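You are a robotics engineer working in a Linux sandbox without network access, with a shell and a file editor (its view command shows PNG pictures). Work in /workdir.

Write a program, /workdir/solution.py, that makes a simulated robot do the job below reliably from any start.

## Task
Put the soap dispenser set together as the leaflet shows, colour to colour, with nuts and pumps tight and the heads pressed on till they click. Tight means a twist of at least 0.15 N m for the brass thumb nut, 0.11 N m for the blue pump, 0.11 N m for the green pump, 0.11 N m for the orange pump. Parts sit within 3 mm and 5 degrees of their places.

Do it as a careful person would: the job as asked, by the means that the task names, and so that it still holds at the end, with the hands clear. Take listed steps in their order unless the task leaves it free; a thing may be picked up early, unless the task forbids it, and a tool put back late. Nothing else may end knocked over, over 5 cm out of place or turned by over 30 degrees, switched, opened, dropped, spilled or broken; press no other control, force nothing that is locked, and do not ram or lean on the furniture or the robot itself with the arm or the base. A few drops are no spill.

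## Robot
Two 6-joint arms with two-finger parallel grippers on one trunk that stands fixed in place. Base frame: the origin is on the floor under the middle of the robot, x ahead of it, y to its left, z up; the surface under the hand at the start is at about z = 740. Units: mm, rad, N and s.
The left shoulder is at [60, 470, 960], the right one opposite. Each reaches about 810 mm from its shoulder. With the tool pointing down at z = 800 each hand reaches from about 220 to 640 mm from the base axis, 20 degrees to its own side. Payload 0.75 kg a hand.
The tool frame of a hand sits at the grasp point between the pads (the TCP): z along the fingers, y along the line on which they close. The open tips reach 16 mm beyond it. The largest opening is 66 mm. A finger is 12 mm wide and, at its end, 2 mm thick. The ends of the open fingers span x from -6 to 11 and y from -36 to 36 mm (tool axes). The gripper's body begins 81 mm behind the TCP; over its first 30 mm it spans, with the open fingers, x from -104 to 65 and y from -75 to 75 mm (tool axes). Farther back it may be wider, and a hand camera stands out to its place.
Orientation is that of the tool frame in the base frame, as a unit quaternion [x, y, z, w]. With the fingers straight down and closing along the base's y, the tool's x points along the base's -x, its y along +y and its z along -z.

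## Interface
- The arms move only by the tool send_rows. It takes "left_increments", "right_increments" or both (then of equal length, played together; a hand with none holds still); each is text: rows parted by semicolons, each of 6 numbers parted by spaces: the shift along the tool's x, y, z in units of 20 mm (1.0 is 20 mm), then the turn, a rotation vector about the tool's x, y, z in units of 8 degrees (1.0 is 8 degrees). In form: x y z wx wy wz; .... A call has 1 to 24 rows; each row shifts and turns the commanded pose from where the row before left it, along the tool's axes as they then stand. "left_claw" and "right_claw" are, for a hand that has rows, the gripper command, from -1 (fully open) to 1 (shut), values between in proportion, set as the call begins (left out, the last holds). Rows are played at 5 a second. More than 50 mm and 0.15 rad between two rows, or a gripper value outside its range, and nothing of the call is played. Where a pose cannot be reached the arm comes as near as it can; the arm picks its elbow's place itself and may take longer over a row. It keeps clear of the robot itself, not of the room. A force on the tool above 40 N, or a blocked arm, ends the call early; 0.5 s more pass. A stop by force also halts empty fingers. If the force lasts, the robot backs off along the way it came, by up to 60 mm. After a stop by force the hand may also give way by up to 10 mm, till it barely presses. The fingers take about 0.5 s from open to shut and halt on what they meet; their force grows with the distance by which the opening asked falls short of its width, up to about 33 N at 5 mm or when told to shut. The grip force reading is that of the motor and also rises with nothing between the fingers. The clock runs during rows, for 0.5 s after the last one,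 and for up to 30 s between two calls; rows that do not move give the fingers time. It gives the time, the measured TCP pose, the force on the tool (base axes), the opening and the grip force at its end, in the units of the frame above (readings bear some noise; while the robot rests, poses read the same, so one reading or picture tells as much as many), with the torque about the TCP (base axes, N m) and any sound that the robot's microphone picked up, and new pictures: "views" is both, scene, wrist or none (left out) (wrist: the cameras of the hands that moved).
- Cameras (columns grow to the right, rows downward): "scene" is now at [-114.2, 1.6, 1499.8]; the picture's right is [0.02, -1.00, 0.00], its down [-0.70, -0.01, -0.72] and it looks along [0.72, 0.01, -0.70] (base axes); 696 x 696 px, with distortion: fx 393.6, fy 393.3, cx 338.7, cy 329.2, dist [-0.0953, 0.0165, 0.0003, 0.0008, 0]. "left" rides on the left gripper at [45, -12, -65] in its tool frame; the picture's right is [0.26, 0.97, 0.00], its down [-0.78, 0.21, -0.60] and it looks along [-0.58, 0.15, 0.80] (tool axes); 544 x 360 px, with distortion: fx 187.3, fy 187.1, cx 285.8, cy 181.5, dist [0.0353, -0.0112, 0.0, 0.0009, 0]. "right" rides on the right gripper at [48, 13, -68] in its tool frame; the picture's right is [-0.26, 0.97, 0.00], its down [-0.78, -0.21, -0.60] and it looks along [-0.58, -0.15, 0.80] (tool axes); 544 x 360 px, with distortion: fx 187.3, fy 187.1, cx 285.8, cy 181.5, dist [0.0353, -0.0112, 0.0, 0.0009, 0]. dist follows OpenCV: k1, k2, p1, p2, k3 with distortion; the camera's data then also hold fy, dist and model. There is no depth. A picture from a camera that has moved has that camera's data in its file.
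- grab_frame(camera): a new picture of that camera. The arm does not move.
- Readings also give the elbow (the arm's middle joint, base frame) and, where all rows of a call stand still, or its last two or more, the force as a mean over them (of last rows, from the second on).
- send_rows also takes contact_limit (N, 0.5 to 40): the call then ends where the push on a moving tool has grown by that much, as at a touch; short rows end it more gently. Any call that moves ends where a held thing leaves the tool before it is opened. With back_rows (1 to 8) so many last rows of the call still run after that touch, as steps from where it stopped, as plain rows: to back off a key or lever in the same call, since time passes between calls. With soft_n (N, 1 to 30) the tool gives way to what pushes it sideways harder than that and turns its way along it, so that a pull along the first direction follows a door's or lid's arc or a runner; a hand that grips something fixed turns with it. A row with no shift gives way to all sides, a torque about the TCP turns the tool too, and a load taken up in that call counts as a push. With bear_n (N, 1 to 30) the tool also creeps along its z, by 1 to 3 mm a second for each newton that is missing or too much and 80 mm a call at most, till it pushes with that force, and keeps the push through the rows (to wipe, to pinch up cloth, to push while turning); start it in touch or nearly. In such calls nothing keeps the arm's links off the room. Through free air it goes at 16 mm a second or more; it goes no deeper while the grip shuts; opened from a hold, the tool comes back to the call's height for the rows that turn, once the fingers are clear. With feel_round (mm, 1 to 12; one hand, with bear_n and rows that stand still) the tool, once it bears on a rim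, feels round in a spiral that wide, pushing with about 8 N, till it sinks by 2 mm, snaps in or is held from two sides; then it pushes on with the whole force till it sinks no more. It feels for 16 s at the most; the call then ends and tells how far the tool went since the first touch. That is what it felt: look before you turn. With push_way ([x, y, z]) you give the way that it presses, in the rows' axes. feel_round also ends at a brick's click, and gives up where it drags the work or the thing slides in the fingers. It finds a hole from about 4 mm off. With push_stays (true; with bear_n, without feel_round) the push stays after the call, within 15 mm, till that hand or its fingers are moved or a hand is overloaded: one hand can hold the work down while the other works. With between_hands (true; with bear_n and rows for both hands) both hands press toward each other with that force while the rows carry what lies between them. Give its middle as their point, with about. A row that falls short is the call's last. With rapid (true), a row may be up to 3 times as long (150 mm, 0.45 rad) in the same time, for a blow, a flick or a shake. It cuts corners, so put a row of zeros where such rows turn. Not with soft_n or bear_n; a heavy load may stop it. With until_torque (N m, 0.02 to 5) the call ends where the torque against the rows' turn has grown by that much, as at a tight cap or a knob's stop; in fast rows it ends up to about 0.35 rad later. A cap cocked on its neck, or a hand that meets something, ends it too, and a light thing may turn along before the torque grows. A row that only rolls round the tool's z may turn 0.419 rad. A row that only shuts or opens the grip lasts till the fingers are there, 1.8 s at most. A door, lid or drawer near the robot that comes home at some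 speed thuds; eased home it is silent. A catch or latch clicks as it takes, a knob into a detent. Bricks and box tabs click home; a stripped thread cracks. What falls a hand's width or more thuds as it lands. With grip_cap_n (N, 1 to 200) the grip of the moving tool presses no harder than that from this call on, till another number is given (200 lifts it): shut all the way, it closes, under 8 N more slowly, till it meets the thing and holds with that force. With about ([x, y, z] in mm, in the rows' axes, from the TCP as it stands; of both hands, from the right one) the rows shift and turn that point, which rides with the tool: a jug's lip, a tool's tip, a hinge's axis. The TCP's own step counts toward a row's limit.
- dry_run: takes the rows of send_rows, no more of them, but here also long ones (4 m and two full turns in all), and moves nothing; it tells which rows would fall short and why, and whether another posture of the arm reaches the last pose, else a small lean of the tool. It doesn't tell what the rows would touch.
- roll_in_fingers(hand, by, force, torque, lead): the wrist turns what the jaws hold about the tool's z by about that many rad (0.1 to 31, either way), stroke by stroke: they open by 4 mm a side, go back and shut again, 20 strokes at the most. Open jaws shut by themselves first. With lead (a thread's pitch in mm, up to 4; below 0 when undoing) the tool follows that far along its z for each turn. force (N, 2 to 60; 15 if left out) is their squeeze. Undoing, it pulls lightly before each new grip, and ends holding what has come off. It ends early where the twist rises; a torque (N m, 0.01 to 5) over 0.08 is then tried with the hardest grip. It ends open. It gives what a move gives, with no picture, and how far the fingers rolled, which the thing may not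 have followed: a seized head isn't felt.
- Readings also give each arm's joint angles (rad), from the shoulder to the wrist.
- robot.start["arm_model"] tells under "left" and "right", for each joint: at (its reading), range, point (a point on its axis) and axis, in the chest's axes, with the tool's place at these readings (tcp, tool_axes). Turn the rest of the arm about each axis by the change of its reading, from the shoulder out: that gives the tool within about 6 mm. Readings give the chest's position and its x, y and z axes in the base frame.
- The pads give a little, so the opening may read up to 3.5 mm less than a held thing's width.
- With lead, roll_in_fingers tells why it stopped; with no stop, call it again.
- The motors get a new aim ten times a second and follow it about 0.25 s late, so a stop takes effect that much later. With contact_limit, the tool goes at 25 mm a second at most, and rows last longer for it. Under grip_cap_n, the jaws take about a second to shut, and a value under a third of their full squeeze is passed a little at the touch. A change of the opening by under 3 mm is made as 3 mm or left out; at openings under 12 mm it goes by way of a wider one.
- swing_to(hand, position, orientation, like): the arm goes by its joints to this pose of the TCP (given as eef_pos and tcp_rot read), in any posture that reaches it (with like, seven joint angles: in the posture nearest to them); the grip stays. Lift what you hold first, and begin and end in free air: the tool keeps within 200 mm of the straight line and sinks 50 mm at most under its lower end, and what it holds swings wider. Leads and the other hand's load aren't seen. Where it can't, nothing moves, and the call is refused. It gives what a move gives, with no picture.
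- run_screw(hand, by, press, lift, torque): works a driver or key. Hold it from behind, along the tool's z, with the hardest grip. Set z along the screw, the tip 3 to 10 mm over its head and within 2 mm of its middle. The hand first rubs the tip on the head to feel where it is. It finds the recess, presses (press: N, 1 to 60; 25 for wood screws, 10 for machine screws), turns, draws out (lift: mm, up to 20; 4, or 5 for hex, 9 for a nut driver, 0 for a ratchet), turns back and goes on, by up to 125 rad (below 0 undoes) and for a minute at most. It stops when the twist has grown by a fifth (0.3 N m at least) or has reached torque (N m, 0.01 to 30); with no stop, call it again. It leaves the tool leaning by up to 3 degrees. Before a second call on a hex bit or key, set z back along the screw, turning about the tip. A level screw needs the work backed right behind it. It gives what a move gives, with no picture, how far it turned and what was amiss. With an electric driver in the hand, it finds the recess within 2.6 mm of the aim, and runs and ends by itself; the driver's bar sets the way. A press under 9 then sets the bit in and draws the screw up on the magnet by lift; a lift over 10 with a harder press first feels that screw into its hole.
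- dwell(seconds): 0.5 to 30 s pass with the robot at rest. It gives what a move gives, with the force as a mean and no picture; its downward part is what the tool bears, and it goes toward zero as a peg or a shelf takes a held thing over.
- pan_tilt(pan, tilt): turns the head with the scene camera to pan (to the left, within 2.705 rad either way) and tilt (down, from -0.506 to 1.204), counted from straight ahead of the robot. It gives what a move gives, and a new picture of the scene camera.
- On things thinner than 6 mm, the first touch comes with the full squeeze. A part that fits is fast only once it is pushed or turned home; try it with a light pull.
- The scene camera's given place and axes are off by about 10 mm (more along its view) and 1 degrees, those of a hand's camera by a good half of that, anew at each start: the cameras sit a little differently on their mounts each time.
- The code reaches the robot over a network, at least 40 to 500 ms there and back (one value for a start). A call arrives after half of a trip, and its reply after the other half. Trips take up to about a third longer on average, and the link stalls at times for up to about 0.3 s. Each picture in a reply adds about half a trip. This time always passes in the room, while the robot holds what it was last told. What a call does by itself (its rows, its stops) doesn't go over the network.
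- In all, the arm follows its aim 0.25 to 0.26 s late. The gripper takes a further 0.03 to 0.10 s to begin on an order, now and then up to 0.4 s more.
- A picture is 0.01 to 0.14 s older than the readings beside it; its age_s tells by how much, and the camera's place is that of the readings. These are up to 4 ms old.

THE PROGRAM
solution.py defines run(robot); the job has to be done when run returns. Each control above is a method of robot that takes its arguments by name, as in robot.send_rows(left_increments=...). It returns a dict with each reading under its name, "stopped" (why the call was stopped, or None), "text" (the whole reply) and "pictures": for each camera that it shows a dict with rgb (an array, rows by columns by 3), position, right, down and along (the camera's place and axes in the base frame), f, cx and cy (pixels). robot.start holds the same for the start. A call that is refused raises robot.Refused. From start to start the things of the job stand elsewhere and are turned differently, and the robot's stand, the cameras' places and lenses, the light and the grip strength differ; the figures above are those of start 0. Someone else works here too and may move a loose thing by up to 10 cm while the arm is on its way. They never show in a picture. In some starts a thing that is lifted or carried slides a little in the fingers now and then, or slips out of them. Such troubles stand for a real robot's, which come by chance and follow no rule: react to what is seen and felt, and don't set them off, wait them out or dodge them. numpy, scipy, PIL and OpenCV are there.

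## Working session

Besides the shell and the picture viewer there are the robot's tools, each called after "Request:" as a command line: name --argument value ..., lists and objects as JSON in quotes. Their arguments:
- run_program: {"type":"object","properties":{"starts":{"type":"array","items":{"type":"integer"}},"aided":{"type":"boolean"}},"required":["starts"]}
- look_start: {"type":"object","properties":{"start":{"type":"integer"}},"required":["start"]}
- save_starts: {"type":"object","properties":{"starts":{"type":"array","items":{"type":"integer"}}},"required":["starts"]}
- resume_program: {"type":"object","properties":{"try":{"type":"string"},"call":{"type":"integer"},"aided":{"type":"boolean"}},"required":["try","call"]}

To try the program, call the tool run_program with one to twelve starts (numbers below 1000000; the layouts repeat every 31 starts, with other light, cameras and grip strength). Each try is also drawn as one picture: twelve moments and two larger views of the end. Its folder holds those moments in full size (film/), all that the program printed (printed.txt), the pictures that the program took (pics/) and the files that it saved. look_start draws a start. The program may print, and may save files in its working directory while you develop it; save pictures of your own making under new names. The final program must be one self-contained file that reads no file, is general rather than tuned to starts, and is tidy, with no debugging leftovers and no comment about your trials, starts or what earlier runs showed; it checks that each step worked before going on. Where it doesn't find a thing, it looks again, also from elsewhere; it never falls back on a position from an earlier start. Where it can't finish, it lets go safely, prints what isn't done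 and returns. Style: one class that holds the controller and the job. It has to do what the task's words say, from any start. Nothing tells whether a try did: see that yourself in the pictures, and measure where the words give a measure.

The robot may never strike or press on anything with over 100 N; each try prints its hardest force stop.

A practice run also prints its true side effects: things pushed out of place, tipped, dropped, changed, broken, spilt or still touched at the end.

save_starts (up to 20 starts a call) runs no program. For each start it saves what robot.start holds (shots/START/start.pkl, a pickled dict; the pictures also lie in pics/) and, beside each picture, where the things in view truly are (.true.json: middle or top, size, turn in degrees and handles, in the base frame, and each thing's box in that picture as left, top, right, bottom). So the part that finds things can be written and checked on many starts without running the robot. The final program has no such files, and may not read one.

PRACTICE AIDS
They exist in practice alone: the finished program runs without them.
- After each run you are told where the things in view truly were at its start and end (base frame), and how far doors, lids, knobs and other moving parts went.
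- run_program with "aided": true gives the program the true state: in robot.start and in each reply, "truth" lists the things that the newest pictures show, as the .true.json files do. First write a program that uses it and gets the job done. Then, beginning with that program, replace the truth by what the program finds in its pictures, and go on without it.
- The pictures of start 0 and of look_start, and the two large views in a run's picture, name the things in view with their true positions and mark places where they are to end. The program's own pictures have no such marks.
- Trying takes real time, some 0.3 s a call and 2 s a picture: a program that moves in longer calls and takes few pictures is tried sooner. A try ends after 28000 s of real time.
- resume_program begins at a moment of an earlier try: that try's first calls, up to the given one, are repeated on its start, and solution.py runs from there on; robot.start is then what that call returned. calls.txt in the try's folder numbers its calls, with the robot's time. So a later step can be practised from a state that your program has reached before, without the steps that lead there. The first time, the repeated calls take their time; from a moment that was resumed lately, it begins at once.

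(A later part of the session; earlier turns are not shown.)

```bash
cd /workdir && cat src/e_motion.py
```

```text
# --------------------------------------------------------------- the program

STIFFNESS = np.array([72.0, 230, 260, 80, 90, 10.4])
SAG = np.array([0, 3.0, 2.15, 8, 8, 0]) / 1000
FRICTION = np.array([2.3, 3.8, 3.3, 3, 3.3, 2.6]) / 1000
FRICTION_UNDER_LOAD = 0.0015
ROW_UNITS = np.r_[[20.0] * 3, [np.radians(8)] * 3]
BAR_WEIGHT, FULL_GRIP = 2.8, 200
NO_PUSH = np.zeros(6)
ORDER = ([f"{colour} bottle" for colour in COLOURS[::-1]] + ["neck bar", "left nut", "right nut"]
         + [f"{colour} {kind}" for kind in ("pump", "head") for colour in COLOURS])

# Heights above its seat at which a part hovers, is stirred and has surely entered.
MOUTHS = {"bottle": (27, 15, 8), "bar": (29, 13.5, 6.5), "nut": (11, 5, 3), "pump": (15, 5, 5), "head": (8, 2, 0.7)}
# Heights of a pump above its seat with the tube's tip over the neck, past the neck's rim, and past the bar's level.
TUBE_LEVELS = (116, 101, 78)
# Where the tube is tried, across and along the fingers' closing line; it is least sure across it.
TUBE_TRIALS = ((0, 0), (8, 0), (-8, 0), (0, 7), (0, -7), (16, 0), (-16, 0), (9, 7), (-9, -7), (9, -7), (-9, 7), (24, 0), (-24, 0))
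# How a part is stirred: the radius and rounds of a spiral, a turn, and the pushes (N) during it and after it.
Stir = namedtuple("Stir", "radius rounds turn push shove")
STIRS = {"bottle": Stir(2.0, 1, 0.04, 0, 0), "bar": Stir(1.2, 1, 0.008, 0, 0), "nut": Stir(2.5, 2, 0, 2.5, 3),
         "pump": Stir(1.8, 1, 0, 0, 0), "head": Stir(2.0, 1, 0, 2.5, 9)}
# Where a part enters by little, the top of its counterpart is felt first: how far aside, and how high above the seat.
RIMS = {"nut": (5.0, 6.0), "head": (6.0, 3.0)}
# A thread's travel and pitch, the grips (N) that run it down and tighten it, and the twist (N m) to reach.
THREADS = {"nut": Record(travel=6.5, pitch=1.0, light=12, firm=18, firmest=30, tight=0.2),
           "pump": Record(travel=4.4, pitch=3.0, light=9, firm=15, firmest=24, tight=0.15)}
SNUG, LONG_STROKE, SHORT_STROKE = 0.06, 3.3, 0.8
BOTTLE_PLAY = np.radians(5.5)
SNAP_TRAVEL, SNAP_FORCES, HOME_FORCE = 9.0, (25, 30, 35, 38), 20
# How far, and by how many degrees, a fixture may be dragged out of the way, and how far off it may be left.
DRAGS = {"pump holder": Record(distances=(35, 70, 110, 160), turns=(0, 20, -20, 40, -40), leeway=30),
         "stand": Record(distances=(14, 26), turns=(0, 8, -8), leeway=38)}
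Setback = RuntimeError


class Assembler:
    """Holds the controller, what is known of the table, and the job."""

    def __init__(self, robot):
        self.robot = robot
        self.reading = robot.start
        self.arms = {}
        for hand in HANDS:
            q = self.read_joints(hand)
            self.arms[hand] = Record(offset=np.zeros(6), mount=MOUNTS[hand], aim=q - SAG * gravity_torque(hand, q),
                                     goal=q, drag=np.zeros(6), push=np.zeros(6),
                                     held=None, grip=None, hold=None, sight=None, blocked=[])
        self.things, self.homes, self.area = {}, {}, None
        self.fitted, self.fast, self.done, self.lost = [], set(), [], set()
        self.sunk, self.dragged, self.searched = dict.fromkeys(ORDER, 0.0), {}, set()
        self.trying, self.failed = None, []
        self.floor = TABLE + 125

    # ---- moving the arms

    def read_joints(self, hand):
        """The motors' angles, refined by the finer reading of the tool's place."""
        q = np.delete(np.array(self.reading[hand + "_joint angles"], float), 2)
        place = forward(hand, q)[:3, 3]
        J = jacobian(hand, q, place)[:3]
        return q + J.T @ np.linalg.solve(J @ J.T + 2e4 * np.eye(3), self.reading[hand + "_eef_pos"] - place)

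    def joints(self, hand):
        return self.read_joints(hand) + self.arms[hand].offset

    def tool(self, hand):
        return forward(hand, self.joints(hand))

    def target(self, hand):
        return forward(hand, self.arms[hand].goal)

    def gap(self, hand):
        return float(self.reading[hand + "_finger_gap"])

    def note(self, reply):
        if "time" in reply:
            self.reading = reply
        return reply

    def command_for(self, hand, q):
        """The motors' aim that brings the soft joints to q, against weight, friction and the wanted push."""
        arm = self.arms[hand]
        wrench = arm.push + np.r_[0, 0, BAR_WEIGHT * (arm.held == "neck bar"), 0, 0, 0]
        torque = jacobian(hand, q, apply(forward(hand, q), PAD)).T @ (wrench * [0.001, 0.001, 0.001, 1, 1, 1])
        load = gravity_torque(hand, q)
        friction = FRICTION + FRICTION_UNDER_LOAD * np.abs(load - torque)
        return q - arm.offset - SAG * load + arm.drag * friction + torque / STIFFNESS

    def note_stop(self, hand):
        """A stop leaves the motors aiming at about where the arm has got to; the next swing makes that exact."""
        arm = self.arms[hand]
        arm.goal, arm.drag, arm.push = self.joints(hand), np.zeros(6), np.zeros(6)
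        arm.aim = self.command_for(hand, arm.goal)

    def send(self, hand, aims, **options):
        """Plays a list of the motors' aims; a stop is a setback, unless it is the one on torque that was asked for."""
        arm = self.arms[hand]
        poses = [forward(hand, aim) for aim in [arm.aim] + aims]
        rows = []
        for before, after in zip(poses, poses[1:]):
            step = to_vector(inverse(before) @ after)
            parts = int(max(np.linalg.norm(step[:3]) / 48, np.linalg.norm(step[3:]) / 0.145)) + 1
            marks = [between(before, after, k / parts) for k in range(parts + 1)]
            rows += [to_vector(inverse(a) @ b) / ROW_UNITS for a, b in zip(marks, marks[1:])]
        arm.aim = aims[-1]
        for first in range(0, len(rows), 24):
            text = "; ".join(" ".join(f"{value:.5f}" for value in row) for row in rows[first:first + 24])
            reply = self.note(self.robot.send_rows(**{hand + "_increments": text}, **options))
            if reply["stopped"] or "out of reach" in reply["text"]:
                self.note_stop(hand)
                if "torque grew" in (reply["stopped"] or ""):
                    break
                raise Setback(f"the {hand} arm stopped: {reply['stopped'] or 'out of reach'}")
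        return reply

    def play(self, hand, path, push=None, **options):
        """Moves through joint angles; a push (N and N m, base axes) is given for each of them or for the last."""
        arm = self.arms[hand]
        pushes = arm.push if push is None else np.array(push, float)
        if pushes.ndim == 1:
            pushes = np.linspace(arm.push, pushes, len(path) + 1)[1:]
        aims = []
        for q, arm.push in zip(path, pushes):
            arm.drag = np.clip(arm.drag + (q - arm.goal) / 0.0012, -1, 1)
            arm.goal = q
            aims.append(self.command_for(hand, q))
        return self.send(hand, aims, **options)

    def follow(self, hand, poses, **options):
        path = joint_path(hand, poses, self.arms[hand].goal, JOINT_SPARE)
        if path is None:
            raise Setback(f"the {hand} arm can't follow its way")
        return self.play(hand, path, **options)

    def slide(self, hand, T, step=20.0, **options):
        """Moves the tool along a straight line."""
        return self.follow(hand, straight(self.target(hand), T, step), **options)

    def settle(self, hand):
        """Corrects what the soft joints fell short, by their readings; much of that means an obstacle."""
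        arm = self.arms[hand]
        extra = np.zeros(6)
        for count in range(4):
            miss = np.linalg.norm((apply(self.target(hand), PAD) - apply(self.tool(hand), PAD)) * [1, 1, 0.6])
            if miss < 1.2 or count == 3:
                break
            short = arm.goal - self.joints(hand)
            extra = (extra + 0.5 * np.clip(short, -0.008, 0.008)) * (arm.drag * np.sign(short) > 0.9)
            arm.drag = np.clip(short / 0.002, -1, 1)
            self.send(hand, [self.command_for(hand, arm.goal) + extra])
        if miss > 5:
            raise Setback(f"something is in the {hand} hand's way")

    def swing(self, hand, q):
        """Goes by the joints, in shorter swings if need be; this also sets the commanded pose anew."""
        arm = self.arms[hand]
        length = np.abs((q - arm.goal) * SWEEP).max()
        if length < 1:
            arm.drag = np.clip((q - self.joints(hand)) / 0.002, -1, 1)
            aim = self.command_for(hand, q)
            T = forward(hand, aim)
            try:
                reply = self.note(self.robot.swing_to(
                    hand=hand, position=T[:3, 3].tolist(), like=np.insert(aim, 2, 0).tolist(),
                    orientation=Rotation.from_matrix(T[:3, :3]).as_quat().tolist()))
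            except self.robot.Refused as refusal:
                if length < 0.08:
                    raise Setback(f"the {hand} arm can't swing: {refusal}") from None
            else:
                arm.aim, arm.goal = aim, q
                if reply["stopped"]:
                    self.note_stop(hand)
                    raise Setback(f"the {hand} arm stopped: {reply['stopped']}")
                return
        halfway = [arm.goal + share * (q - arm.goal) for share in (0.5, 0.35, 0.65)]
        self.swing(hand, max(halfway, key=lambda stop: min(abs(stop[4]), 0.3)))
        self.swing(hand, q)

    def set_gap(self, hand, gap, rows=2, **options):
        claw = float(np.clip(1 - 2 * gap / OPEN, -1, 1))
        return self.send(hand, [self.arms[hand].aim] * rows, **{hand + "_claw": claw}, **options)

    def look(self, hand):
        """A new view of a hand's camera, with the fingers blanked out."""
        arm = self.arms[hand]
        view = new_view(self.send(hand, [arm.aim], views="wrist")["pictures"][hand], arm.mount)
        paint(view.hidden, view, finger_ends(self.gap(hand)).pieces + finger_roots(self.gap(hand)), np.eye(4))
        view.hidden = cv2.dilate(view.hidden, np.ones((7, 7), np.uint8))
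        view.hand, view.joints = hand, self.read_joints(hand)
        view.T = camera_pose(view, arm.offset, arm.mount)
        if self.gap(hand) > OPEN - 3:
            arm.sight = Record(K=view.K, lens=view.lens, hidden=view.hidden)
        if arm.held:
            self.measure_grip(hand, view)
        return view

    def measure_grip(self, hand, view):
        """Finds the held part in the fingers, and blanks it out of the view."""
        arm, tool = self.arms[hand], self.tool(hand)
        thing, hold = self.things[arm.held], arm.hold
        if self.is_empty(hand):
            raise Setback(f"the {arm.held} isn't in the fingers")
        if arm.held not in ORDER:
            return
        fit = fit_grip(view, thing.shape, tool, hold.grip, hold.swell, self.obstacles())
        if fit.share > 0.3:
            arm.grip = inverse(tool) @ fit.T
            if fit.slid or not hold.swell:
                hold.grip, hold.swell = arm.grip, (fit.swell, 0.4)
        thing.T = tool @ arm.grip
        covered = paint(np.zeros_like(view.hidden), view, thing.shape.pieces, thing.T)
        view.hidden = view.hidden | cv2.dilate(covered, np.ones((7, 7), np.uint8))

    def is_empty(self, hand):
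        return self.gap(hand) < max(self.arms[hand].hold.move.width - 8, 0.8)

    def obstacles(self, *left_out):
        """What stands on the table, but for what a hand holds and the names that are left out."""
        held = [arm.held for arm in self.arms.values()]
        return [thing for name, thing in self.things.items() if name not in held and name not in left_out]

    def balls(self, hand):
        """The hand with what it holds."""
        arm = self.arms[hand]
        balls = hand_balls(round(self.gap(hand)))
        return np.vstack([balls, carried(self.things[arm.held].shape, arm.grip)]) if arm.held else balls

    def withdraw(self, hand):
        """Draws the hand, with what it holds, out into the open; not in a direction in which that has just failed."""
        arm, T = self.arms[hand], self.target(hand)
        ways = [way for way in (ways_up(T) if arm.held else ways_back(T))
                if all(unit(way[-1]) @ tried < 0.97 for tried in arm.blocked)]
        way = (way_out(hand, arm.goal, self.balls(hand), self.obstacles(), ways)
               or way_out(hand, arm.goal, self.balls(hand), [], ways))
        if way is None:
            arm.blocked = []
            return self.swing(hand, raised(hand, arm.goal, STANDOFF))
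        arm.blocked.append(unit((way.stops[-1] - T)[:3, 3]))
        for stop in way.stops:
            self.slide(hand, stop, 10)
        arm.blocked = []

    def swing_clear(self, hand, q):
        """Swings to joint angles by a way that is free, if need be after drawing back."""
        for count in range(2):
            if count:
                self.withdraw(hand)
            way = route(hand, self.arms[hand].goal, q, self.balls(hand), self.obstacles(), self.floor)
            for stop in way or ():
                self.swing(hand, stop)
            if way:
                return
        raise Setback(f"the {hand} arm has no free way")

    def park(self, hand):
        if np.abs(self.arms[hand].goal - PARKED).max() > 0.1:
            self.swing_clear(hand, PARKED)

    def travel(self, hand, q):
        """Goes to joint angles, with the other arm out of the way."""
        self.park(OTHER[hand])
        self.swing_clear(hand, q)
```

```bash
cd /workdir && cat src/f_survey.py src/h_job.py src/z_run.py
```

```text
    # ---- finding the stand, calibrating and surveying

    def find_stand(self):
        """Finds the stand roughly with the head's camera."""
        for pan, tilt in ((0, 0.85), (0.3, 0.75), (-0.3, 0.75)):
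            picture = self.note(self.robot.pan_tilt(pan=pan, tilt=tilt))["pictures"]["scene"]
            axes = np.array([picture[name] for name in ("right", "down", "along")]).T
            view = new_view(picture, pose(axes, picture["position"]), near=False)
            fit = find_plate([view], STAND, TABLE, *WORKSPACE)
            if fit.share > 0.4:
                self.things["stand"] = Record(shape=STAND, T=fit.T)
                self.things["leaflet"] = Record(shape=LEAFLET, T=find_leaflet([view], fit.T))
                return
        raise Setback("the stand is not to be seen")

    def view_stand(self, hand, count=10):
        """Views of the stand from postures that differ as much as they can, each with the stand's edges in it."""
        stand = self.things["stand"].T
        target = apply(stand, (0, -40 * MIRROR[hand], 30))
        poses = aimed_at(target, 215, range(-180, 180, 20), (5, 20, 35, 50), range(-180, 180, 45))
        q, cost = rate(hand, poses, hand_balls(OPEN), self.obstacles(), self.floor, least=25)
        q, poses = q[cost < 3], poses[cost < 3]
        marks = np.c_[q * [5, 3, 3, 0.8, 1.5, 0.7], 3 * poses[:, :2, 2]]
        chosen = [np.argmax(np.linalg.norm(marks - marks.mean(0), axis=1))]
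        while len(chosen) < count:
            chosen.append(np.argmax(np.linalg.norm(marks[:, None] - marks[chosen], axis=2).min(1)))
        views = []
        for view in self.tour(hand, q[chosen]):
            rough = max((fit_shape([view], STAND, lambda x: nudged(T, x), (12, 12, 12, 0.05, 0.05, 0.05), (9, 6, 4, 3, 2))
                         for T in plate_guesses([view], STAND, TABLE, stand[:2, 3], (70, 70))), key=lambda fit: fit.share)
            view.match = match_edges(view, STAND, rough.T, 2) if rough.share > 0.35 else None
            views.append(view)
        return views

    def tour(self, hand, stops):
        """Views from postures, the nearest one next; those that can't be got at are left out."""
        stops = list(stops)
        while stops:
            q = stops.pop(np.argmin([np.abs((q - self.arms[hand].goal) * SWEEP).sum() for q in stops]))
            try:
                self.travel(hand, q)
            except Setback:
                continue
            yield self.look(hand)

    def calibrate(self, views):
        """Fits both arms' joint offsets and camera mounts, and the stand's pose, to views of the stand."""
        first = self.things["stand"].T
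        fingers = {hand: match_fingers([view for view in views if view.hand == hand], MOUNTS[hand]) for hand in HANDS}

        def unpack(x):
            return ({hand: (x[at:at + 6], nudged(MOUNTS[hand], x[at + 6:at + 12])) for hand, at in zip(HANDS, (3, 15))},
                    nudged(first, np.r_[x[:2], 0, 0, 0, x[2]]))

        def gaps(x):
            arms, stand = unpack(x)
            return np.concatenate([edge_gaps(view.match, inverse(camera_pose(view, *arms[view.hand])) @ stand)
                                   for view in views if view.match]
                                  + [edge_gaps(fingers[hand], inverse(arms[hand][1])) for hand in HANDS])

        spread = np.r_[25, 25, 0.03, np.tile([0.018, 0.008, 0.008, 0.05, 0.03, 0.035, 6, 5, 6, 0.008, 0.008, 0.008], 2)]
        x = zero = np.zeros(len(spread))
        for tolerance, reach in ((30, 0), (8, 0), (3, 4), (1.5, 2), (1.0, 2), (0.8, 0)):
            x = robust_fit(gaps, x, zero, spread, tolerance)
            arms, stand = unpack(x)
            for view in views if reach else ():
                view.T = camera_pose(view, *arms[view.hand])
                view.match = match_edges(view, STAND, stand, reach)
        for hand, arm in self.arms.items():
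            arm.goal = arm.goal - arm.offset + arms[hand][0]
            arm.offset, arm.mount = arms[hand]
        leaflet = self.things["leaflet"]
        self.things["stand"].T, leaflet.T = stand, stand @ inverse(first) @ leaflet.T
        return min(fit_level([view for view in views if view.hand == hand], STAND, stand, reaches=(2,)).share
                   for hand in HANDS)

    def view_table(self, hand, cells, count, distances=(190, 230)):
        """Views that between them show points on the table from near by, from above and more than once."""
        sight = self.arms[hand].sight
        poses = []
        for spot in cells[np.linspace(0, len(cells) - 1, min(len(cells), 14)).astype(int)]:
            toward = np.degrees(np.arctan2(*(spot - SHOULDER[hand])[1::-1]))
            poses += [aimed_at(spot, distance, toward + np.array([0, 30, -30]), range(0, 61, 15),
                               (0, 60, -60, 120, -120, 160, -160)) for distance in distances]
        poses = np.vstack(poses)
        q, cost = rate(hand, poses, hand_balls(OPEN), self.obstacles(), self.floor, least=25)
        able = np.argsort(cost)[:min(np.isfinite(cost).sum(), 700)]
        quality = np.zeros((len(able), len(cells)))
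        tall = [thing for thing in self.obstacles() if thing.shape.high[2] > 100]
        for row, T in zip(quality, poses[able]):
            sight.T = T @ self.arms[hand].mount
            rays = sight.T[:3, 3] - cells
            distance = np.linalg.norm(rays, axis=1)
            shown = in_sight(sight, project(sight, cells), 20) & (rays @ sight.T[:3, 2] < 0)
            shown[shown] = unobstructed(sight, cells[shown], tall, 8)
            row[:] = shown * np.clip(2 - distance / 280, 0, 1) * np.minimum(1.2 * rays[:, 2] / distance, 1)
        need, stops = np.ones(len(cells)), []
        for _ in range(min(count, len(able))):
            best = np.argmax(quality @ need / (1 + 0.04 * cost[able]))
            stops.append(q[able[best]])
            need *= 1 - 0.65 * quality[best]
            quality[np.linalg.norm(poses[able, :3, 3] - poses[able[best], :3, 3], axis=1) < 30] *= 0.5
        return list(self.tour(hand, stops))

    def view_area(self, centre, reach, count):
        """Views of a stretch of the table, each empty hand taking its own side."""
        cells = level_grid(centre, reach, TABLE + 12, 40).reshape(-1, 3)
        views = []
        for hand in [hand for hand in HANDS if not self.arms[hand].held]:
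            side = cells if self.arms[OTHER[hand]].held else cells[MIRROR[hand] * cells[:, 1] < 30]
            if len(side) > len(cells) / 4:
                self.set_gap(hand, OPEN)
                views += self.view_table(hand, side, count)
        return views

    def place(self, name, T):
        """Notes where a thing is; what is fitted to the stand goes with it."""
        motion = T @ inverse(self.things[name].T)
        self.things[name].T = T
        for other in self.fitted if name == "stand" else ():
            self.things[other].T = motion @ self.things[other].T

    def locate(self, name, views, centre, reach):
        """Finds a thing in views of a stretch of the table; False if it doesn't show."""
        shape, others = SHAPES[name], self.obstacles(name, *self.lost)
        if shape.kind in RESTING and shape is not BAR:
            fit = find_part(views, shape, others, centre, reach)
            found = fit is not None and fit.score > 0.3
        else:
            heights = (TABLE + REST.high[2], TABLE) if shape is BAR else (TABLE,)
            fit = max((find_plate(views, shape, height, centre, reach, others) for height in heights),
                      key=lambda fit: fit.share)
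            found = fit.share > 0.35
        if found:
            self.things.setdefault(name, Record(shape=shape, T=fit.T))
            self.place(name, fit.T)
        return found

    def is_on_seat(self, name, views):
        """Whether a part that was last seen by its seat is there still, seated or perched on the mouth."""
        if name not in ORDER or not self.homes or self.support_of(name) not in ["stand"] + self.fitted:
            return False
        thing, seat = self.things[name], self.seat_of(name)
        if np.linalg.norm((thing.T - seat)[:2, 3]) > 40:
            return False
        last, views = thing.T, best_views(views, apply(seat, thing.shape.middle), 4)
        turn = heading(inverse(seat) @ last) if thing.shape.kind == "head" else 0
        thing.T = seat @ pose(rot_z(turn), -self.sunk[name] * UP)
        if views and self.sits(name, views):
            self.fitted += [name] * (name not in self.fitted)
            thing.T = self.upright(name)
            return True
        thing.T = last
        if name in self.fitted:
            self.fitted.remove(name)
            self.fast.discard(name)
        return bool(views) and self.refit(name, views, (5, 5, 8, 0.15, 0.15, 0.15), 0.55).seen

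    def search(self, name):
        """Looks for a thing where it was last seen, and then all over the table."""
        areas = [(*WORKSPACE, 11), (WORKSPACE[0], np.add(WORKSPACE[1], 40), 14)]
        if name in self.things:
            thing = self.things[name]
            areas.insert(0, (apply(thing.T, thing.shape.middle)[:2], (130, 130), 5))
        views = []
        self.floor = TABLE + SHAPES[name].high[2]
        for centre, reach, count in areas:
            views += self.view_area(centre, reach, count)
            if views and (self.is_on_seat(name, views) or self.locate(name, views, centre, reach)):
                self.lost.discard(name)
                self.searched.add(name)
                self.floor = TABLE
                return
        raise Setback(f"the {name} is not to be found")

    def survey(self):
        """Calibrates the arms and finds all things on the table."""
        for hand in HANDS:
            self.set_gap(hand, OPEN)
            self.park(hand)
        self.find_stand()
        views = []
        for hand in HANDS:
            views += self.view_stand(hand)
        if self.calibrate(views) < 0.4:
            raise Setback("the arms and the stand don't agree")
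        views += self.view_area(*WORKSPACE, 11)
        self.things["leaflet"].T = find_leaflet(views, self.things["stand"].T)
        for name in [name for name in list(SHAPES)[1:] if not self.locate(name, views, *WORKSPACE)]:
            self.search(name)
        self.things["rest"] = Record(shape=REST, T=shifted(self.things["neck bar"].T, -REST.high[2] * UP))
        self.things["left nut"], self.things["right nut"] = sorted(
            (self.things["left nut"], self.things["right nut"]), key=lambda nut: -nut.T[1, 3])
        self.homes = {name: thing.T for name, thing in self.things.items()}
        self.area = ConvexHull([apply(thing.T, thing.shape.middle)[:2] for thing in self.obstacles("leaflet")]).equations
        self.floor = TABLE

    # ---- the job

    def holder_of(self, name):
        return next((hand for hand, arm in self.arms.items() if arm.held == name), None)

    def best_pick(self, name, later=None):
        thing, things = self.things[name], self.obstacles(name)
        return first_free(self.ranked(pick_moves(thing.shape, thing.T, self.goals(name), things, later, self.area)),
                          thing.shape, things)

    def fetch(self, name, later=None):
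        """Gets a part into a hand, unless it is in one."""
        for _ in range(4):
            if self.holder_of(name):
                return self.holder_of(name)
            move = self.best_pick(name, later)
            if move:
                self.pick_up(name, move)
            else:
                self.make_way(name)
        raise Setback(f"the {name} can't be got at")

    def make_way(self, name):
        """Moves the thing that keeps the hands from a part."""
        thing = self.things[name]
        gains = {}
        for other in [other for other in ORDER + list(DRAGS) if other != name and other not in self.fitted]:
            room = clearance(part_balls(thing.shape), thing.T[None], [self.things[other]], floor=0, ample=140)[0]
            if room < 140 and not (other == "stand" and self.fitted):
                gains[other] = min(pick_cost(thing.shape, thing.T, self.obstacles(name, other)), 50) + room / 30
        for other in sorted(gains, key=gains.get):
            if other in DRAGS:
                move = self.best_drag(other, self.freeing_goals(other, name))
                if move:
                    self.dragged.setdefault(other, self.things[other].T)
                    return self.drag(other, move)
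            elif self.best_pick(other, self.obstacles(other)):
                return self.set_aside(other, self.obstacles(other))
        raise Setback(f"the {name} can't be got at")

    def freeing_goals(self, name, part):
        """Where to drag a fixture so that a part can be taken, the best place first."""
        fixture, thing, goals = self.things[name], self.things[part], []
        for far in DRAGS[name].distances:
            for goal in drag_goals(fixture, far, DRAGS[name].turns, self.obstacles(name), self.area):
                motion = goal @ inverse(fixture.T)
                after = {key: Record(shape=other.shape, T=motion @ other.T) if key == name or rides_on(fixture, other) else other
                         for key, other in self.things.items()}
                cost = pick_cost(thing.shape, after.pop(part).T, list(after.values()))
                goals.append((cost + far / 50 + 2 * abs(heading(motion)), goal))
            if sum(cost < 9 for cost, _ in goals) > 2:
                break
        return [goal for cost, goal in sorted(goals, key=lambda entry: entry[0])[:25] if np.isfinite(cost)]

    def best_drag(self, name, goals):
        """The grasp that drags a fixture to the first of some goals that an arm can bring it to."""
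        fixture, things = self.things[name], self.obstacles(name)
        for goal in goals:
            move = first_free(self.ranked(drag_moves(fixture, goal, things)), fixture.shape, things, False)
            if move:
                move.goal = goal
                return move
        return None

    def drag(self, name, move):
        """Drags a fixture over the table, with what lies on it."""
        hand, fixture = move.hand, self.things[name]
        riders = [key for key in ORDER if key not in self.fitted and rides_on(fixture, self.things[key])]
        self.take(name, move)
        start, hold = fixture.T, inverse(fixture.T) @ self.target(hand)
        goal = pose(rot_z(heading(move.goal @ inverse(start))) @ start[:3, :3], np.r_[move.goal[:2, 3], start[2, 3]])
        self.lost.update([name] + riders)
        self.follow(hand, [T @ hold for T in straight(start, goal, 6)])
        behind = apply(self.target(hand), PAD) - apply(self.tool(hand), PAD)
        self.slide(hand, shifted(self.target(hand), behind * [1, 1, 0]), 4)
        self.let_go(hand)
        for key in riders:
            self.things[key].T = fixture.T @ inverse(start) @ self.things[key].T
        self.withdraw(hand)
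        for key in [name] + riders:
            self.search(key)
        self.homes[name] = fixture.T

    def put_back(self, name):
        """Drags a fixture that was in the way back to where it stood."""
        fixture, home = self.things[name], self.dragged[name]
        turn = wrap(2 * heading(home @ inverse(fixture.T))) / 2
        if np.linalg.norm((fixture.T - home)[:2, 3]) > DRAGS[name].leeway or abs(turn) > np.radians(18):
            goals = [shifted(home, way) for way in [0, *ring(10, 10, 0, sides=8), *ring(22, 22, 0, sides=8)]]
            move = self.best_drag(name, (goal for goal in goals if sweeps_clear(fixture, goal, self.obstacles(name))))
            if move is None:
                raise Setback(f"the {name} can't be put back")
            self.drag(name, move)
            self.put_back(name)

    def set_aside(self, name, later):
        hand = self.fetch(name, later)
        move = self.stopover(hand, later)
        self.lay_down(hand, move)
        if move is None:
            raise Setback(f"there is no place for the {name}")

    def keep_in_reach(self, name):
        """Frees a part, and moves it if it could not be got at any more once the bottles and the bar are in."""
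        thing = self.things[name]

        def later():
            return [Record(shape=other.shape, T=self.seat_of(key) if key in ORDER[:4] else other.T)
                    for key, other in self.things.items() if key != name]

        if not self.holder_of(name) and np.isinf(pick_cost(thing.shape, thing.T, self.obstacles(name))):
            self.make_way(name)
        if self.holder_of(name) or (pick_cost(thing.shape, thing.T, later())
                                    > min(max(pick_cost(thing.shape, thing.T, self.obstacles(name)) + 3, 8), 99)):
            self.set_aside(name, later())

    def fit(self, name):
        """Seats a part, by way of the table where the first grip won't do, and makes it fast."""
        for _ in range(5):
            if name in self.fitted:
                break
            hand = self.fetch(name)
            direct = self.fitting(hand)
            detour = None if direct and direct.cost < DETOUR + 5 else self.stopover(hand)
            if direct and (detour is None or direct.cost < detour.cost):
                self.seat(name, direct)
            else:
                self.lay_down(hand, detour)
                self.failed += [] if detour else [self.trying]
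        if name not in self.fitted:
            raise Setback(f"the {name} can't be brought to its place")
        kind = SHAPES[name].kind
        if kind in THREADS and name not in self.fast:
            self.tighten(name)
        if kind == "head" and name not in self.fast:
            self.press_on(name)
        if kind == "head":
            self.face_front(name)
        self.done.append(name)

    def free_hands(self):
        """Notes what isn't held any more, lets go of what is fixed, and draws the hands back from it."""
        for hand, arm in self.arms.items():
            if np.abs(arm.goal - PARKED).max() < 0.1 and not arm.held:
                continue
            self.play(hand, [self.joints(hand)] * 3, push=NO_PUSH)
            if arm.held:
                self.place(arm.held, self.tool(hand) @ arm.grip)
                if self.is_empty(hand):
                    self.lost.add(arm.held)
                    arm.held = None
                elif arm.held in self.fitted or arm.held not in ORDER:
                    self.let_go(hand)
            if not arm.held and self.gap(hand) < 32:
                self.set_gap(hand, self.gap(hand) + SLACK)
            self.swing(hand, self.joints(hand))
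            if clearance(self.balls(hand), self.target(hand)[None], self.obstacles())[0] < 15:
                self.withdraw(hand)

    def recover(self):
        """After a setback: gets the hands clear and looks for what has got away."""
        self.free_hands()
        for name in sorted(self.lost, key=list(SHAPES).index):
            self.search(name)

    def attempt(self, step, *arguments):
        """Runs a step, and after a setback again."""
        self.failed, self.searched = [], set()
        for count in range(8):
            self.trying = None
            try:
                if count:
                    self.recover()
                return step(*arguments)
            except (Setback, ValueError, self.robot.Refused) as setback:
                print(setback)
                reason = str(setback)
                self.failed += [self.trying] if self.trying else []
        raise Setback(reason)

    def assemble(self):
        self.attempt(self.survey)
        for name in ORDER[4:]:
            self.attempt(self.keep_in_reach, name)
        for name in ORDER:
            self.attempt(self.fit, name)

    def rest_arms(self):
        """Puts down what a hand still holds, and parks both."""
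        for hand, arm in self.arms.items():
            if arm.held:
                self.lay_down(hand, self.stopover(hand))
            self.park(hand)

    def work(self):
        """Does the job; where it can't, it leaves all in a safe state and says what is left."""
        left = []
        try:
            self.assemble()
        except Setback as setback:
            left.append(f"{setback}; not fitted: " + ", ".join(name for name in ORDER if name not in self.done))
            self.lost.clear()
            with suppress(Setback):
                self.free_hands()
        for step in [(self.rest_arms,)] + [(self.put_back, name) for name in self.dragged] + [(self.rest_arms,)]:
            try:
                self.attempt(*step)
            except Setback as setback:
                left.append(str(setback))
        print("Not done: " + "; ".join(left) if left else "The set is put together.")


def run(robot):
    Assembler(robot).work()
```

```bash
cd /workdir && sed -n 1,215p src/g_handling.py
```

```text
    # ---- taking things up and putting them down

    def refit(self, name, views, spread=None, least=0.35):
        """Fits a thing anew to views from near by; the fit says whether it is seen about where it was thought to be."""
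        thing = self.things[name]
        if spread is None and (thing.shape.kind not in RESTING or thing.shape is BAR):
            spread = (4, 4, 0.8, 0.002, 0.002, 0.02)
        T = thing.T
        if name in self.fitted:
            T = self.upright(name)
        elif thing.shape.kind not in RESTING:
            T = pose(rot_z(heading(T)), np.r_[T[:2, 3], TABLE])
        parts = [part for part in ORDER[:4] if name == "stand" and part in self.fitted and part not in self.lost]
        fit = fit_part(views, stand_with(*parts) if parts else thing.shape, T, spread, reaches=(9, 6, 4, 3, 2),
                       blockers=self.obstacles(name, *self.lost, *parts))
        fit.seen = fit.share > least
        if fit.seen:
            self.place(name, fit.T)
        return fit

    def upright(self, name):
        """The pose of a fitted part, level and at the height that its seat gives it."""
        T = self.things[name].T
        return pose(rot_z(heading(T)), np.r_[T[:2, 3], self.seat_of(name)[2, 3] - self.sunk[name]])

    def glimpse(self, name, views):
        """Refits a thing, and first the stand if it is fitted to that."""
        if name not in self.fitted:
            return self.refit(name, views)
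        stand, fit = self.refit("stand", views), self.refit(name, views, (2, 2, 2, 0.01, 0.01, 0.1))
        fit.absent = stand.absent
        return fit

    def sight(self, name, views):
        """Refits a thing that has to be there. The stand may be hidden; a part that has stirred may have toppled."""
        fit = self.glimpse(name, views)
        if name in ["stand"] + self.fitted:
            there = fit.seen or not fit.absent
        else:
            stirred = name in ORDER and (fit.share < 0.55 or np.linalg.norm(fit.x[:3]) > 6)
            there = fit.seen and not (stirred and name not in self.searched)
        if not there:
            self.lost.update([name] + ["stand"] * (name in self.fitted))
            raise Setback(f"the {name} isn't as it was")

    def peek(self, hand, name, view):
        """A view from a little aside, where the held part hides less of a thing."""
        thing, T = self.things[name], self.target(hand)

        def shown(way):
            moved = Record(**{**vars(view), "T": shifted(view.T, way)})
            return len(outline(moved, thing.shape, thing.T, self.obstacles(name))[0])

        for way in sorted(ring(65, 65, 10, sides=8), key=shown, reverse=True):
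            if way_out(hand, self.arms[hand].goal, self.balls(hand), self.obstacles(), [[way]]):
                self.slide(hand, shifted(T, way), 12)
                view = self.look(hand)
                self.slide(hand, T, 12)
                break
        return view

    def ranked(self, moves):
        """Moves from the best to the worst; those like one that has gone wrong cost more."""
        for move in moves:
            move.cost += 3 * sum(move.hand == bad.hand and np.abs(move.q - bad.q).max() < 0.35 for bad in self.failed)
        return sorted(moves, key=lambda move: move.cost)

    def reach_for(self, name, move):
        """Brings the open hand round a thing, correcting by sight."""
        hand, thing, self.trying = move.hand, self.things[name], move
        self.set_gap(hand, move.opening)
        self.travel(hand, move.entry.q)
        views = [self.look(hand)]
        self.sight(name, views)
        for stop in move.entry.stops[-2::-1]:
            self.slide(hand, thing.T @ inverse(move.T) @ stop, 10)
            views.append(self.look(hand))
            self.sight(name, views)
        for other, neighbour in self.things.items():
            near = np.linalg.norm(apply(neighbour.T, neighbour.shape.corners) - thing.T[:3, 3], axis=1).min() < 110
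            if near and other not in (name, "leaflet", *self.fitted) and name not in self.fitted:
                self.refit(other, views)
        way = straight(self.target(hand), thing.T @ move.grasp, 8)
        if clearance(hand_balls(move.opening), np.array(way), self.obstacles()).min() < 0.3:
            raise Setback(f"there is no room to take the {name} that way")
        self.follow(hand, way)
        self.settle(hand)

    def take(self, name, move):
        """Grips a thing and measures how it sits in the fingers."""
        hand, arm, thing = move.hand, self.arms[move.hand], self.things[name]
        self.reach_for(name, move)
        self.set_gap(hand, 0, grip_cap_n=FULL_GRIP)
        arm.held, arm.grip = name, inverse(self.tool(hand)) @ thing.T
        arm.grip[1, 3] -= apply(arm.grip, apply(move.grasp, PAD))[1]
        arm.hold = Record(move=move, grip=arm.grip, swell=None)
        return self.look(hand)

    def pick_up(self, name, move):
        self.take(name, move)
        self.withdraw(move.hand)
        self.look(move.hand)

    def let_go(self, hand):
        """Takes the strain off the arm and opens the fingers."""
        arm = self.arms[hand]
        self.place(arm.held, self.tool(hand) @ arm.grip)
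        arm.held = None
        self.play(hand, [self.joints(hand)] * 2, push=NO_PUSH)
        self.set_gap(hand, arm.hold.move.opening)

    def look_at_hold(self, hand, grip):
        """A new view; it is a setback if the held part has slipped far from a grip."""
        view, arm = self.look(hand), self.arms[hand]
        slip = to_vector(pose(None, -PAD) @ arm.grip @ inverse(grip) @ pose(None, PAD))
        if np.linalg.norm(slip[:3]) > 7 or np.linalg.norm(slip[3:]) > 0.2:
            raise Setback(f"the {arm.held} has slipped in the fingers")
        return view

    def hold_table(self, hand, grip):
        """A grip of the held part, as a table of grasps."""
        arm = self.arms[hand]
        row = Record(**{**vars(arm.hold.move), "pose": inverse(grip), "cost": 0})
        return table_of(self.things[arm.held].shape.kind, [row])

    def stopover(self, hand, later=None):
        """The best way to lay the held part down, to be taken up anew or later on.

        A pump that is held by its tube droops, and is righted by the table.
        """
        arm = self.arms[hand]
        thing, things, taken = self.things[arm.held], self.obstacles(), arm.hold.move
        hold = self.hold_table(hand, inverse(taken.grasp) if taken.width < 5 else arm.grip)
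        if thing.shape is BAR:
            places = [(0, self.homes[arm.held])]
        else:
            places = free_places(thing.shape, taken.T, things + (later or []), self.area)
        fittings = fitting_costs(thing.shape, self.goals(arm.held), later or things)
        stops = stopovers(thing.shape, places, [(hand, hold, 0)], fittings, later or things)
        return first_free(self.ranked(put_moves(hand, hold, stops, things, 40, DETOUR)), thing.shape, things)

    def lay_down(self, hand, move):
        """Lays the held part down; with no move for it, back where it was taken from."""
        arm = self.arms[hand]
        move = self.trying = move or arm.hold.move
        name, thing, grip = arm.held, self.things[arm.held], arm.grip
        self.travel(hand, move.lift.q)
        self.look_at_hold(hand, grip)
        tool = move.T @ move.grasp
        floor, lowest = (apply(T, thing.shape.corners)[:, 2].min() for T in (move.T, tool @ arm.grip))
        with suppress(Setback):
            for stop in move.lift.stops[-2::-1]:
                self.slide(hand, stop, 10)
            self.slide(hand, shifted(tool, (np.clip(max(floor, TABLE) - lowest, -5, 8) - 1.5) * UP), 6)
        if np.linalg.norm((self.tool(hand) - tool)[:3, 3]) > 25:
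            raise Setback(f"the {name} can't be laid down there")
        self.let_go(hand)
        thing.T = move.T
        self.lost.add(name)
        self.withdraw(hand)
        self.search(name)

    # ---- fitting the parts

    def support_of(self, name):
        colour, kind = name.split()
        return {"pump": colour + " bottle", "head": colour + " pump"}.get(kind, "stand")

    def seat_of(self, name):
        """Where a part sits before it is tightened or pressed; pumps and heads go by what bears them."""
        seat = self.things["stand"].T @ pose(None, (0, *SEATS[name]))
        support = self.support_of(name)
        if support in self.fitted:
            bearer = self.things[support]
            seat[:2, 3] = apply(bearer.T, (0, 0, bearer.shape.high[2]))[:2]
        return seat

    def goals(self, name):
        """The poses in which a part may be seated, each with a cost. A head can be turned to the front afterwards."""
        seat = self.seat_of(name)
        if SHAPES[name].kind != "head":
            return [(0, seat)]
        return [(abs(turn) / 150 + 1.5 * (turn != 0), seat @ pose(rot_z(np.radians(180 + turn)))) for turn in range(-180, 180, 30)]

    def fitting(self, hand):
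        """The best way to bring the held part down onto its seat."""
        name = self.arms[hand].held
        hold, lift = self.hold_table(hand, self.arms[hand].grip), LIFT[SHAPES[name].kind]
        for move in self.ranked(put_moves(hand, hold, self.goals(name), self.obstacles(), lift, hold.fitting)):
            tool = forward(hand, move.q)
            move.rise = joint_path(hand, straight(tool, shifted(tool, (lift + 10) * UP), 15), move.q)
            if move.rise:
                return move
        return None

    def seated(self, hand):
        """The tool's pose with the held part on its seat."""
        arm = self.arms[hand]
        return self.seat_of(arm.held) @ arm.hold.on_seat @ inverse(arm.grip)

    def off_seat(self, hand):
        """How far the held part is from its seat."""
        return ((self.tool(hand) - self.seated(hand)) @ self.arms[hand].grip)[:3, 3]

    def peck(self, hand, goal, mouth, stir):
        """Lifts the tool, lowers it toward a goal, stirs, and lowers it on."""
        hover, stirred, entered = mouth
        start, above = self.target(hand), shifted(goal, hover * UP)
        stops = [start, shifted(start, max(above[2, 3] - start[2, 3], 0) * UP), above, shifted(goal, stirred * UP)]
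        poses = [T for a, b, step in zip(stops, stops[1:], (6, 8, 3)) for T in straight(a, b, step)]
        pushes = [0] * len(poses)
        for a in np.arange(1, 8 * stir.rounds + 1) * np.pi / 4:
            aside = stir.radius * min(a / (1.5 + 9 * (stir.rounds - 1)), 1) * np.array([np.cos(a), np.sin(a), 0])
            poses.append(shifted(turned_about(stops[-1], apply(goal, PAD), stir.turn * np.sin(2 * a)), aside))
            pushes.append(stir.push)
```

```bash
cd /workdir && sed -n 216,440p src/g_handling.py
```

```text
        poses += [stops[-1]] * 2 if stir.shove else straight(stops[-1], shifted(goal, min(entered - 3, stirred) * UP), 3)
        pushes += [stir.shove] * (len(poses) - len(pushes))
        self.follow(hand, poses, push=np.outer(pushes, [0, 0, -1, 0, 0, 0]))

    def hover(self, hand, height):
        """Holds the part over its seat and looks at both."""
        arm = self.arms[hand]
        self.slide(hand, shifted(self.seated(hand), height * UP), 8, push=NO_PUSH)
        arm.hold.views = arm.hold.views[-2:] + [self.look_at_hold(hand, arm.hold.planned)]
        self.glimpse(self.support_of(arm.held), arm.hold.views)

    def lower_tube(self, hand):
        """Feels for the neck with a pump's tube, which is only in it if neither the rim nor the bar stops it."""
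        across = self.target(hand)[:3, 1] * [1, 1, 0]
        for count, (ahead, aside) in enumerate(TUBE_TRIALS):
            if count % 3 == 0:
                self.hover(hand, TUBE_LEVELS[0])
            goal = shifted(self.seated(hand), ahead * np.cross(across, UP) + aside * across)
            for height in TUBE_LEVELS:
                self.slide(hand, shifted(goal, height * UP), 5)
                if height != TUBE_LEVELS[0] and self.off_seat(hand)[2] > height + 4.5:
                    self.slide(hand, shifted(goal, TUBE_LEVELS[0] * UP), 8)
                    break
            else:
                return
        raise Setback("the tube doesn't find the neck")

    def enter(self, hand):
        """Feels for the mouth that the held part has to pass, along a widening spiral, and sets the part home."""
        arm = self.arms[hand]
        kind = SHAPES[arm.held].kind
        mouth, stir = MOUTHS[kind], STIRS[kind]
        hover, stirred, entered = mouth
        for count in range(15):
            if count % 4 == 0:
                self.hover(hand, hover)
            if count % 4 == 0 and kind in RIMS:
                aside, top = RIMS[kind]
                goal = self.seated(hand)
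                self.peck(hand, shifted(goal, aside * (-1) ** (count // 4) * goal[:3, 1]), mouth, stir._replace(rounds=0))
                arm.hold.on_seat[2, 3] = np.clip(arm.hold.on_seat[2, 3] + self.off_seat(hand)[2] - top, -3.5, 4.5)
            way = np.array([np.cos(2.4 * count), np.sin(2.4 * count), 0])
            self.peck(hand, shifted(self.seated(hand), np.sqrt(count) * way), mouth, stir)
            if entered < self.off_seat(hand)[2] < stirred and not stir.shove:
                self.slide(hand, shifted(self.seated(hand), self.off_seat(hand) * [1, 1, 0] + (entered - 5) * UP), 4)
            if self.off_seat(hand)[2] < entered:
                break
        else:
            raise Setback(f"the {arm.held} doesn't go in")
        for _ in range(3):
            self.slide(hand, shifted(self.seated(hand), self.off_seat(hand) * [1, 1, 0] - 2.5 * UP), 4, push=NO_PUSH)
            if self.off_seat(hand)[2] < 2:
                break
            self.peck(hand, self.target(hand), (0, 0, 3), stir)

    def seat(self, name, move):
        """Sets the held part on its counterpart, by sight and by feel. A head stays in the fingers to be pressed on."""
        hand, arm, kind, self.trying = move.hand, self.arms[move.hand], SHAPES[name].kind, move
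        hold, support = arm.hold, self.support_of(name)
        spin = pose(rot_z(heading(inverse(self.seat_of(name)) @ move.T)))
        hold.on_seat, hold.planned = spin.copy(), arm.grip
        self.travel(hand, move.rise[-1])
        hold.views = [self.look_at_hold(hand, hold.planned)]
        if kind == "bar" or not self.glimpse(support, hold.views).seen:
            hold.views.append(self.peek(hand, support, hold.views[0]))
            self.sight(support, hold.views)
        try:
            if kind == "pump":
                self.lower_tube(hand)
            self.enter(hand)
        except Setback:
            self.lost.add("stand")
            rise = forward(hand, move.rise[-1])[2, 3] - self.target(hand)[2, 3]
            self.slide(hand, shifted(self.target(hand), rise * UP), 8, push=NO_PUSH)
            raise
        self.fitted.append(name)
        self.things[name].T, self.sunk[name] = self.seat_of(name) @ spin, 0.0
        if kind != "head" or move.width != TURNED_WIDTH[kind] or lean(self.tool(hand)) < 115:
            self.let_go(hand)
            self.things[name].T = self.seat_of(name) @ spin
            self.leave(hand, name)

    def sits(self, name, views):
        """Whether a part is seen to sit upright in its place."""
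        self.refit("stand", views)
        fit = self.refit(name, views, (2, 2, 4, 0.03, 0.03, 0.1), 0.25)
        off = fit.T[:3, 3] - self.seat_of(name)[:3, 3] + self.sunk[name] * UP
        highest = max(MOUTHS[SHAPES[name].kind][2], 5)
        return fit.seen and np.abs(off[:2]).max() < 6 and -8 < off[2] < highest and lean(fit.T) < 6

    def leave(self, hand, name):
        """Draws the open hand back from a fitted part, and checks that it sits right."""
        self.withdraw(hand)
        if not self.sits(name, [self.look(hand)]):
            self.lost.update((name, "stand"))
            raise Setback(f"the {name} doesn't seem to sit right")
        self.things[name].T = self.upright(name)

    # ---- turning and pressing

    def swing_round(self, hand, axis, angle, step=0.14, **options):
        """Turns the tool about the vertical through a point, and tells how far it got."""
        start = self.target(hand)
        turns = np.linspace(0, angle, int(abs(angle) / step) + 2)[1:]
        self.follow(hand, [turned_about(start, axis, turn) for turn in turns], **options)
        return angle / 2 + wrap(heading(self.target(hand) @ inverse(start)) - angle / 2)

    def best_turn(self, name, angles):
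        thing, things = self.things[name], self.obstacles(name)
        move = first_free(self.ranked(turn_moves(thing.shape, thing.T, angles, things)), thing.shape, things, False)
        if move is None:
            raise Setback(f"no hand can turn the {name}")
        return move

    def tighten(self, name):
        """Runs a nut or pump down with a light grip till it is snug, then turns it firmly till it twice holds the twist."""
        thing, thread = self.things[name], THREADS[SHAPES[name].kind]
        move = self.best_turn(name, [-LONG_STROKE])
        hand, firm = move.hand, thread.firm
        snug, proofs, turned = False, 0, 0.0
        self.reach_for(name, move)
        while turned < 4 * np.pi * thread.travel / thread.pitch + 6 * SHORT_STROKE:
            self.centre_on(name, move)
            self.set_gap(hand, 0, grip_cap_n=firm if snug else thread.light)
            gap = self.gap(hand)
            if gap < move.width - 6:
                self.lost.update((name, "stand"))
                raise Setback(f"the fingers miss the {name}")
            angle = self.swing_round(hand, thing.T[:3, 3], max(move.angle, -SHORT_STROKE) if snug else move.angle,
                                     SHORT_STROKE / 23.5 if snug else 0.14, until_torque=thread.tight if snug else SNUG)
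            stopped, turned = bool(self.reading["stopped"]), turned - angle
            self.sunk[name] = min(self.sunk[name] - angle * thread.pitch / (2 * np.pi), thread.travel)
            far_down = self.sunk[name] > 0.8 * thread.travel
            held = stopped or (far_down and self.gap(hand) < gap - 1.2)
            if snug and not stopped:
                firm = min(1.25 * firm, thread.firmest)
            proofs = proofs + held if snug else 0
            snug = held or (snug and far_down)
            self.set_gap(hand, move.opening)
            if stopped:
                self.swing(hand, self.joints(hand))
            if proofs == 2:
                if self.sunk[name] < thread.travel / 3 and not self.failed:
                    raise Setback(f"the {name} stops too early")
                self.fast.add(name)
                self.sunk[name] = thread.travel
                return self.leave(hand, name)
            self.swing_round(hand, thing.T[:3, 3], -angle)
        raise Setback(f"the {name} doesn't get tight")

    def centre_on(self, name, move):
        """Sets the open hand on a part's axis, a little toward where the stand began, so that it doesn't wander."""
        hand, thing = move.hand, self.things[name]
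        self.glimpse(name, [self.look(hand)])
        thing.T = pose(move.T[:3, :3], self.upright(name)[:3, 3])
        home = apply(self.homes["stand"], (0, *SEATS[name])) - thing.T[:3, 3]
        self.slide(hand, shifted(thing.T @ move.grasp, np.clip(0.25 * home, -2, 2) * [1, 1, 0]), 5)

    def askew(self, name):
        """The turn that brings a head's spout to the front."""
        return wrap(heading(self.things["stand"].T) + np.pi - heading(self.things[name].T))

    def press_on(self, name):
        """Presses a seated head down till it clicks, in the grip that it came in or in a new one."""
        for _ in range(3):
            if not self.holder_of(name):
                self.take(name, self.best_turn(name, [0.2, -0.2]))
            hand = self.holder_of(name)
            if any(self.press(hand, force) for force in SNAP_FORCES):
                self.fast.add(name)
                self.sunk[name] = SNAP_TRAVEL
            self.swing(hand, self.joints(hand))
            self.let_go(hand)
            self.leave(hand, name)
            if name in self.fast:
                return
        raise Setback(f"the {name} doesn't click")

    def face_front(self, name):
        """Turns a head's spout to the front, and presses it right down, where it can't stand askew.

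        The bottle goes along as far as its play in the well lets it. So the last turns take it to the end of that play,
        and from there to the middle.
        """
        thing = self.things[name]
        for _ in range(7):
            angle = self.askew(name)
            ways = [way + np.sign(way) * 2 * BOTTLE_PLAY for way in (angle, angle - 2 * np.pi * np.sign(angle))]
            move = self.best_turn(name, ways)
            hand = move.hand
            self.take(name, move)
            self.swing_round(hand, thing.T[:3, 3], move.angle)
            self.refit("stand", [self.look(hand)])
            near = abs(self.askew(name)) < 0.3
            if near:
                self.press(hand, HOME_FORCE)
                side = np.sign(self.askew(name))
                for beyond in (-1.3 * side * BOTTLE_PLAY, side * BOTTLE_PLAY, 0):
                    self.swing_round(hand, thing.T[:3, 3], self.askew(name) + beyond, 0.04)
                    self.refit("stand", [self.look(hand)])
            self.let_go(hand)
            self.leave(hand, name)
            if near and abs(self.askew(name)) < np.radians(3):
                return
        raise Setback(f"the {name} doesn't face the front")

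    def press(self, hand, force):
        """Presses straight down and eases off again in one move; True if that made a click."""
        pushes = np.outer([0.2, 0.4, 0.6, 0.7, 0.8, 0.9, 1, 1, 1, 0.8, 0.6, 0.4, 0.2, 0, 0], [0, 0, -force, 0, 0, 0])
        down = joint_path(hand, [shifted(self.tool(hand), -3 * UP)], self.arms[hand].goal)
        try:
            self.play(hand, down * len(pushes), push=pushes)
        except Setback as setback:
            print(setback)
        return "snap" in self.reading["text"]
```

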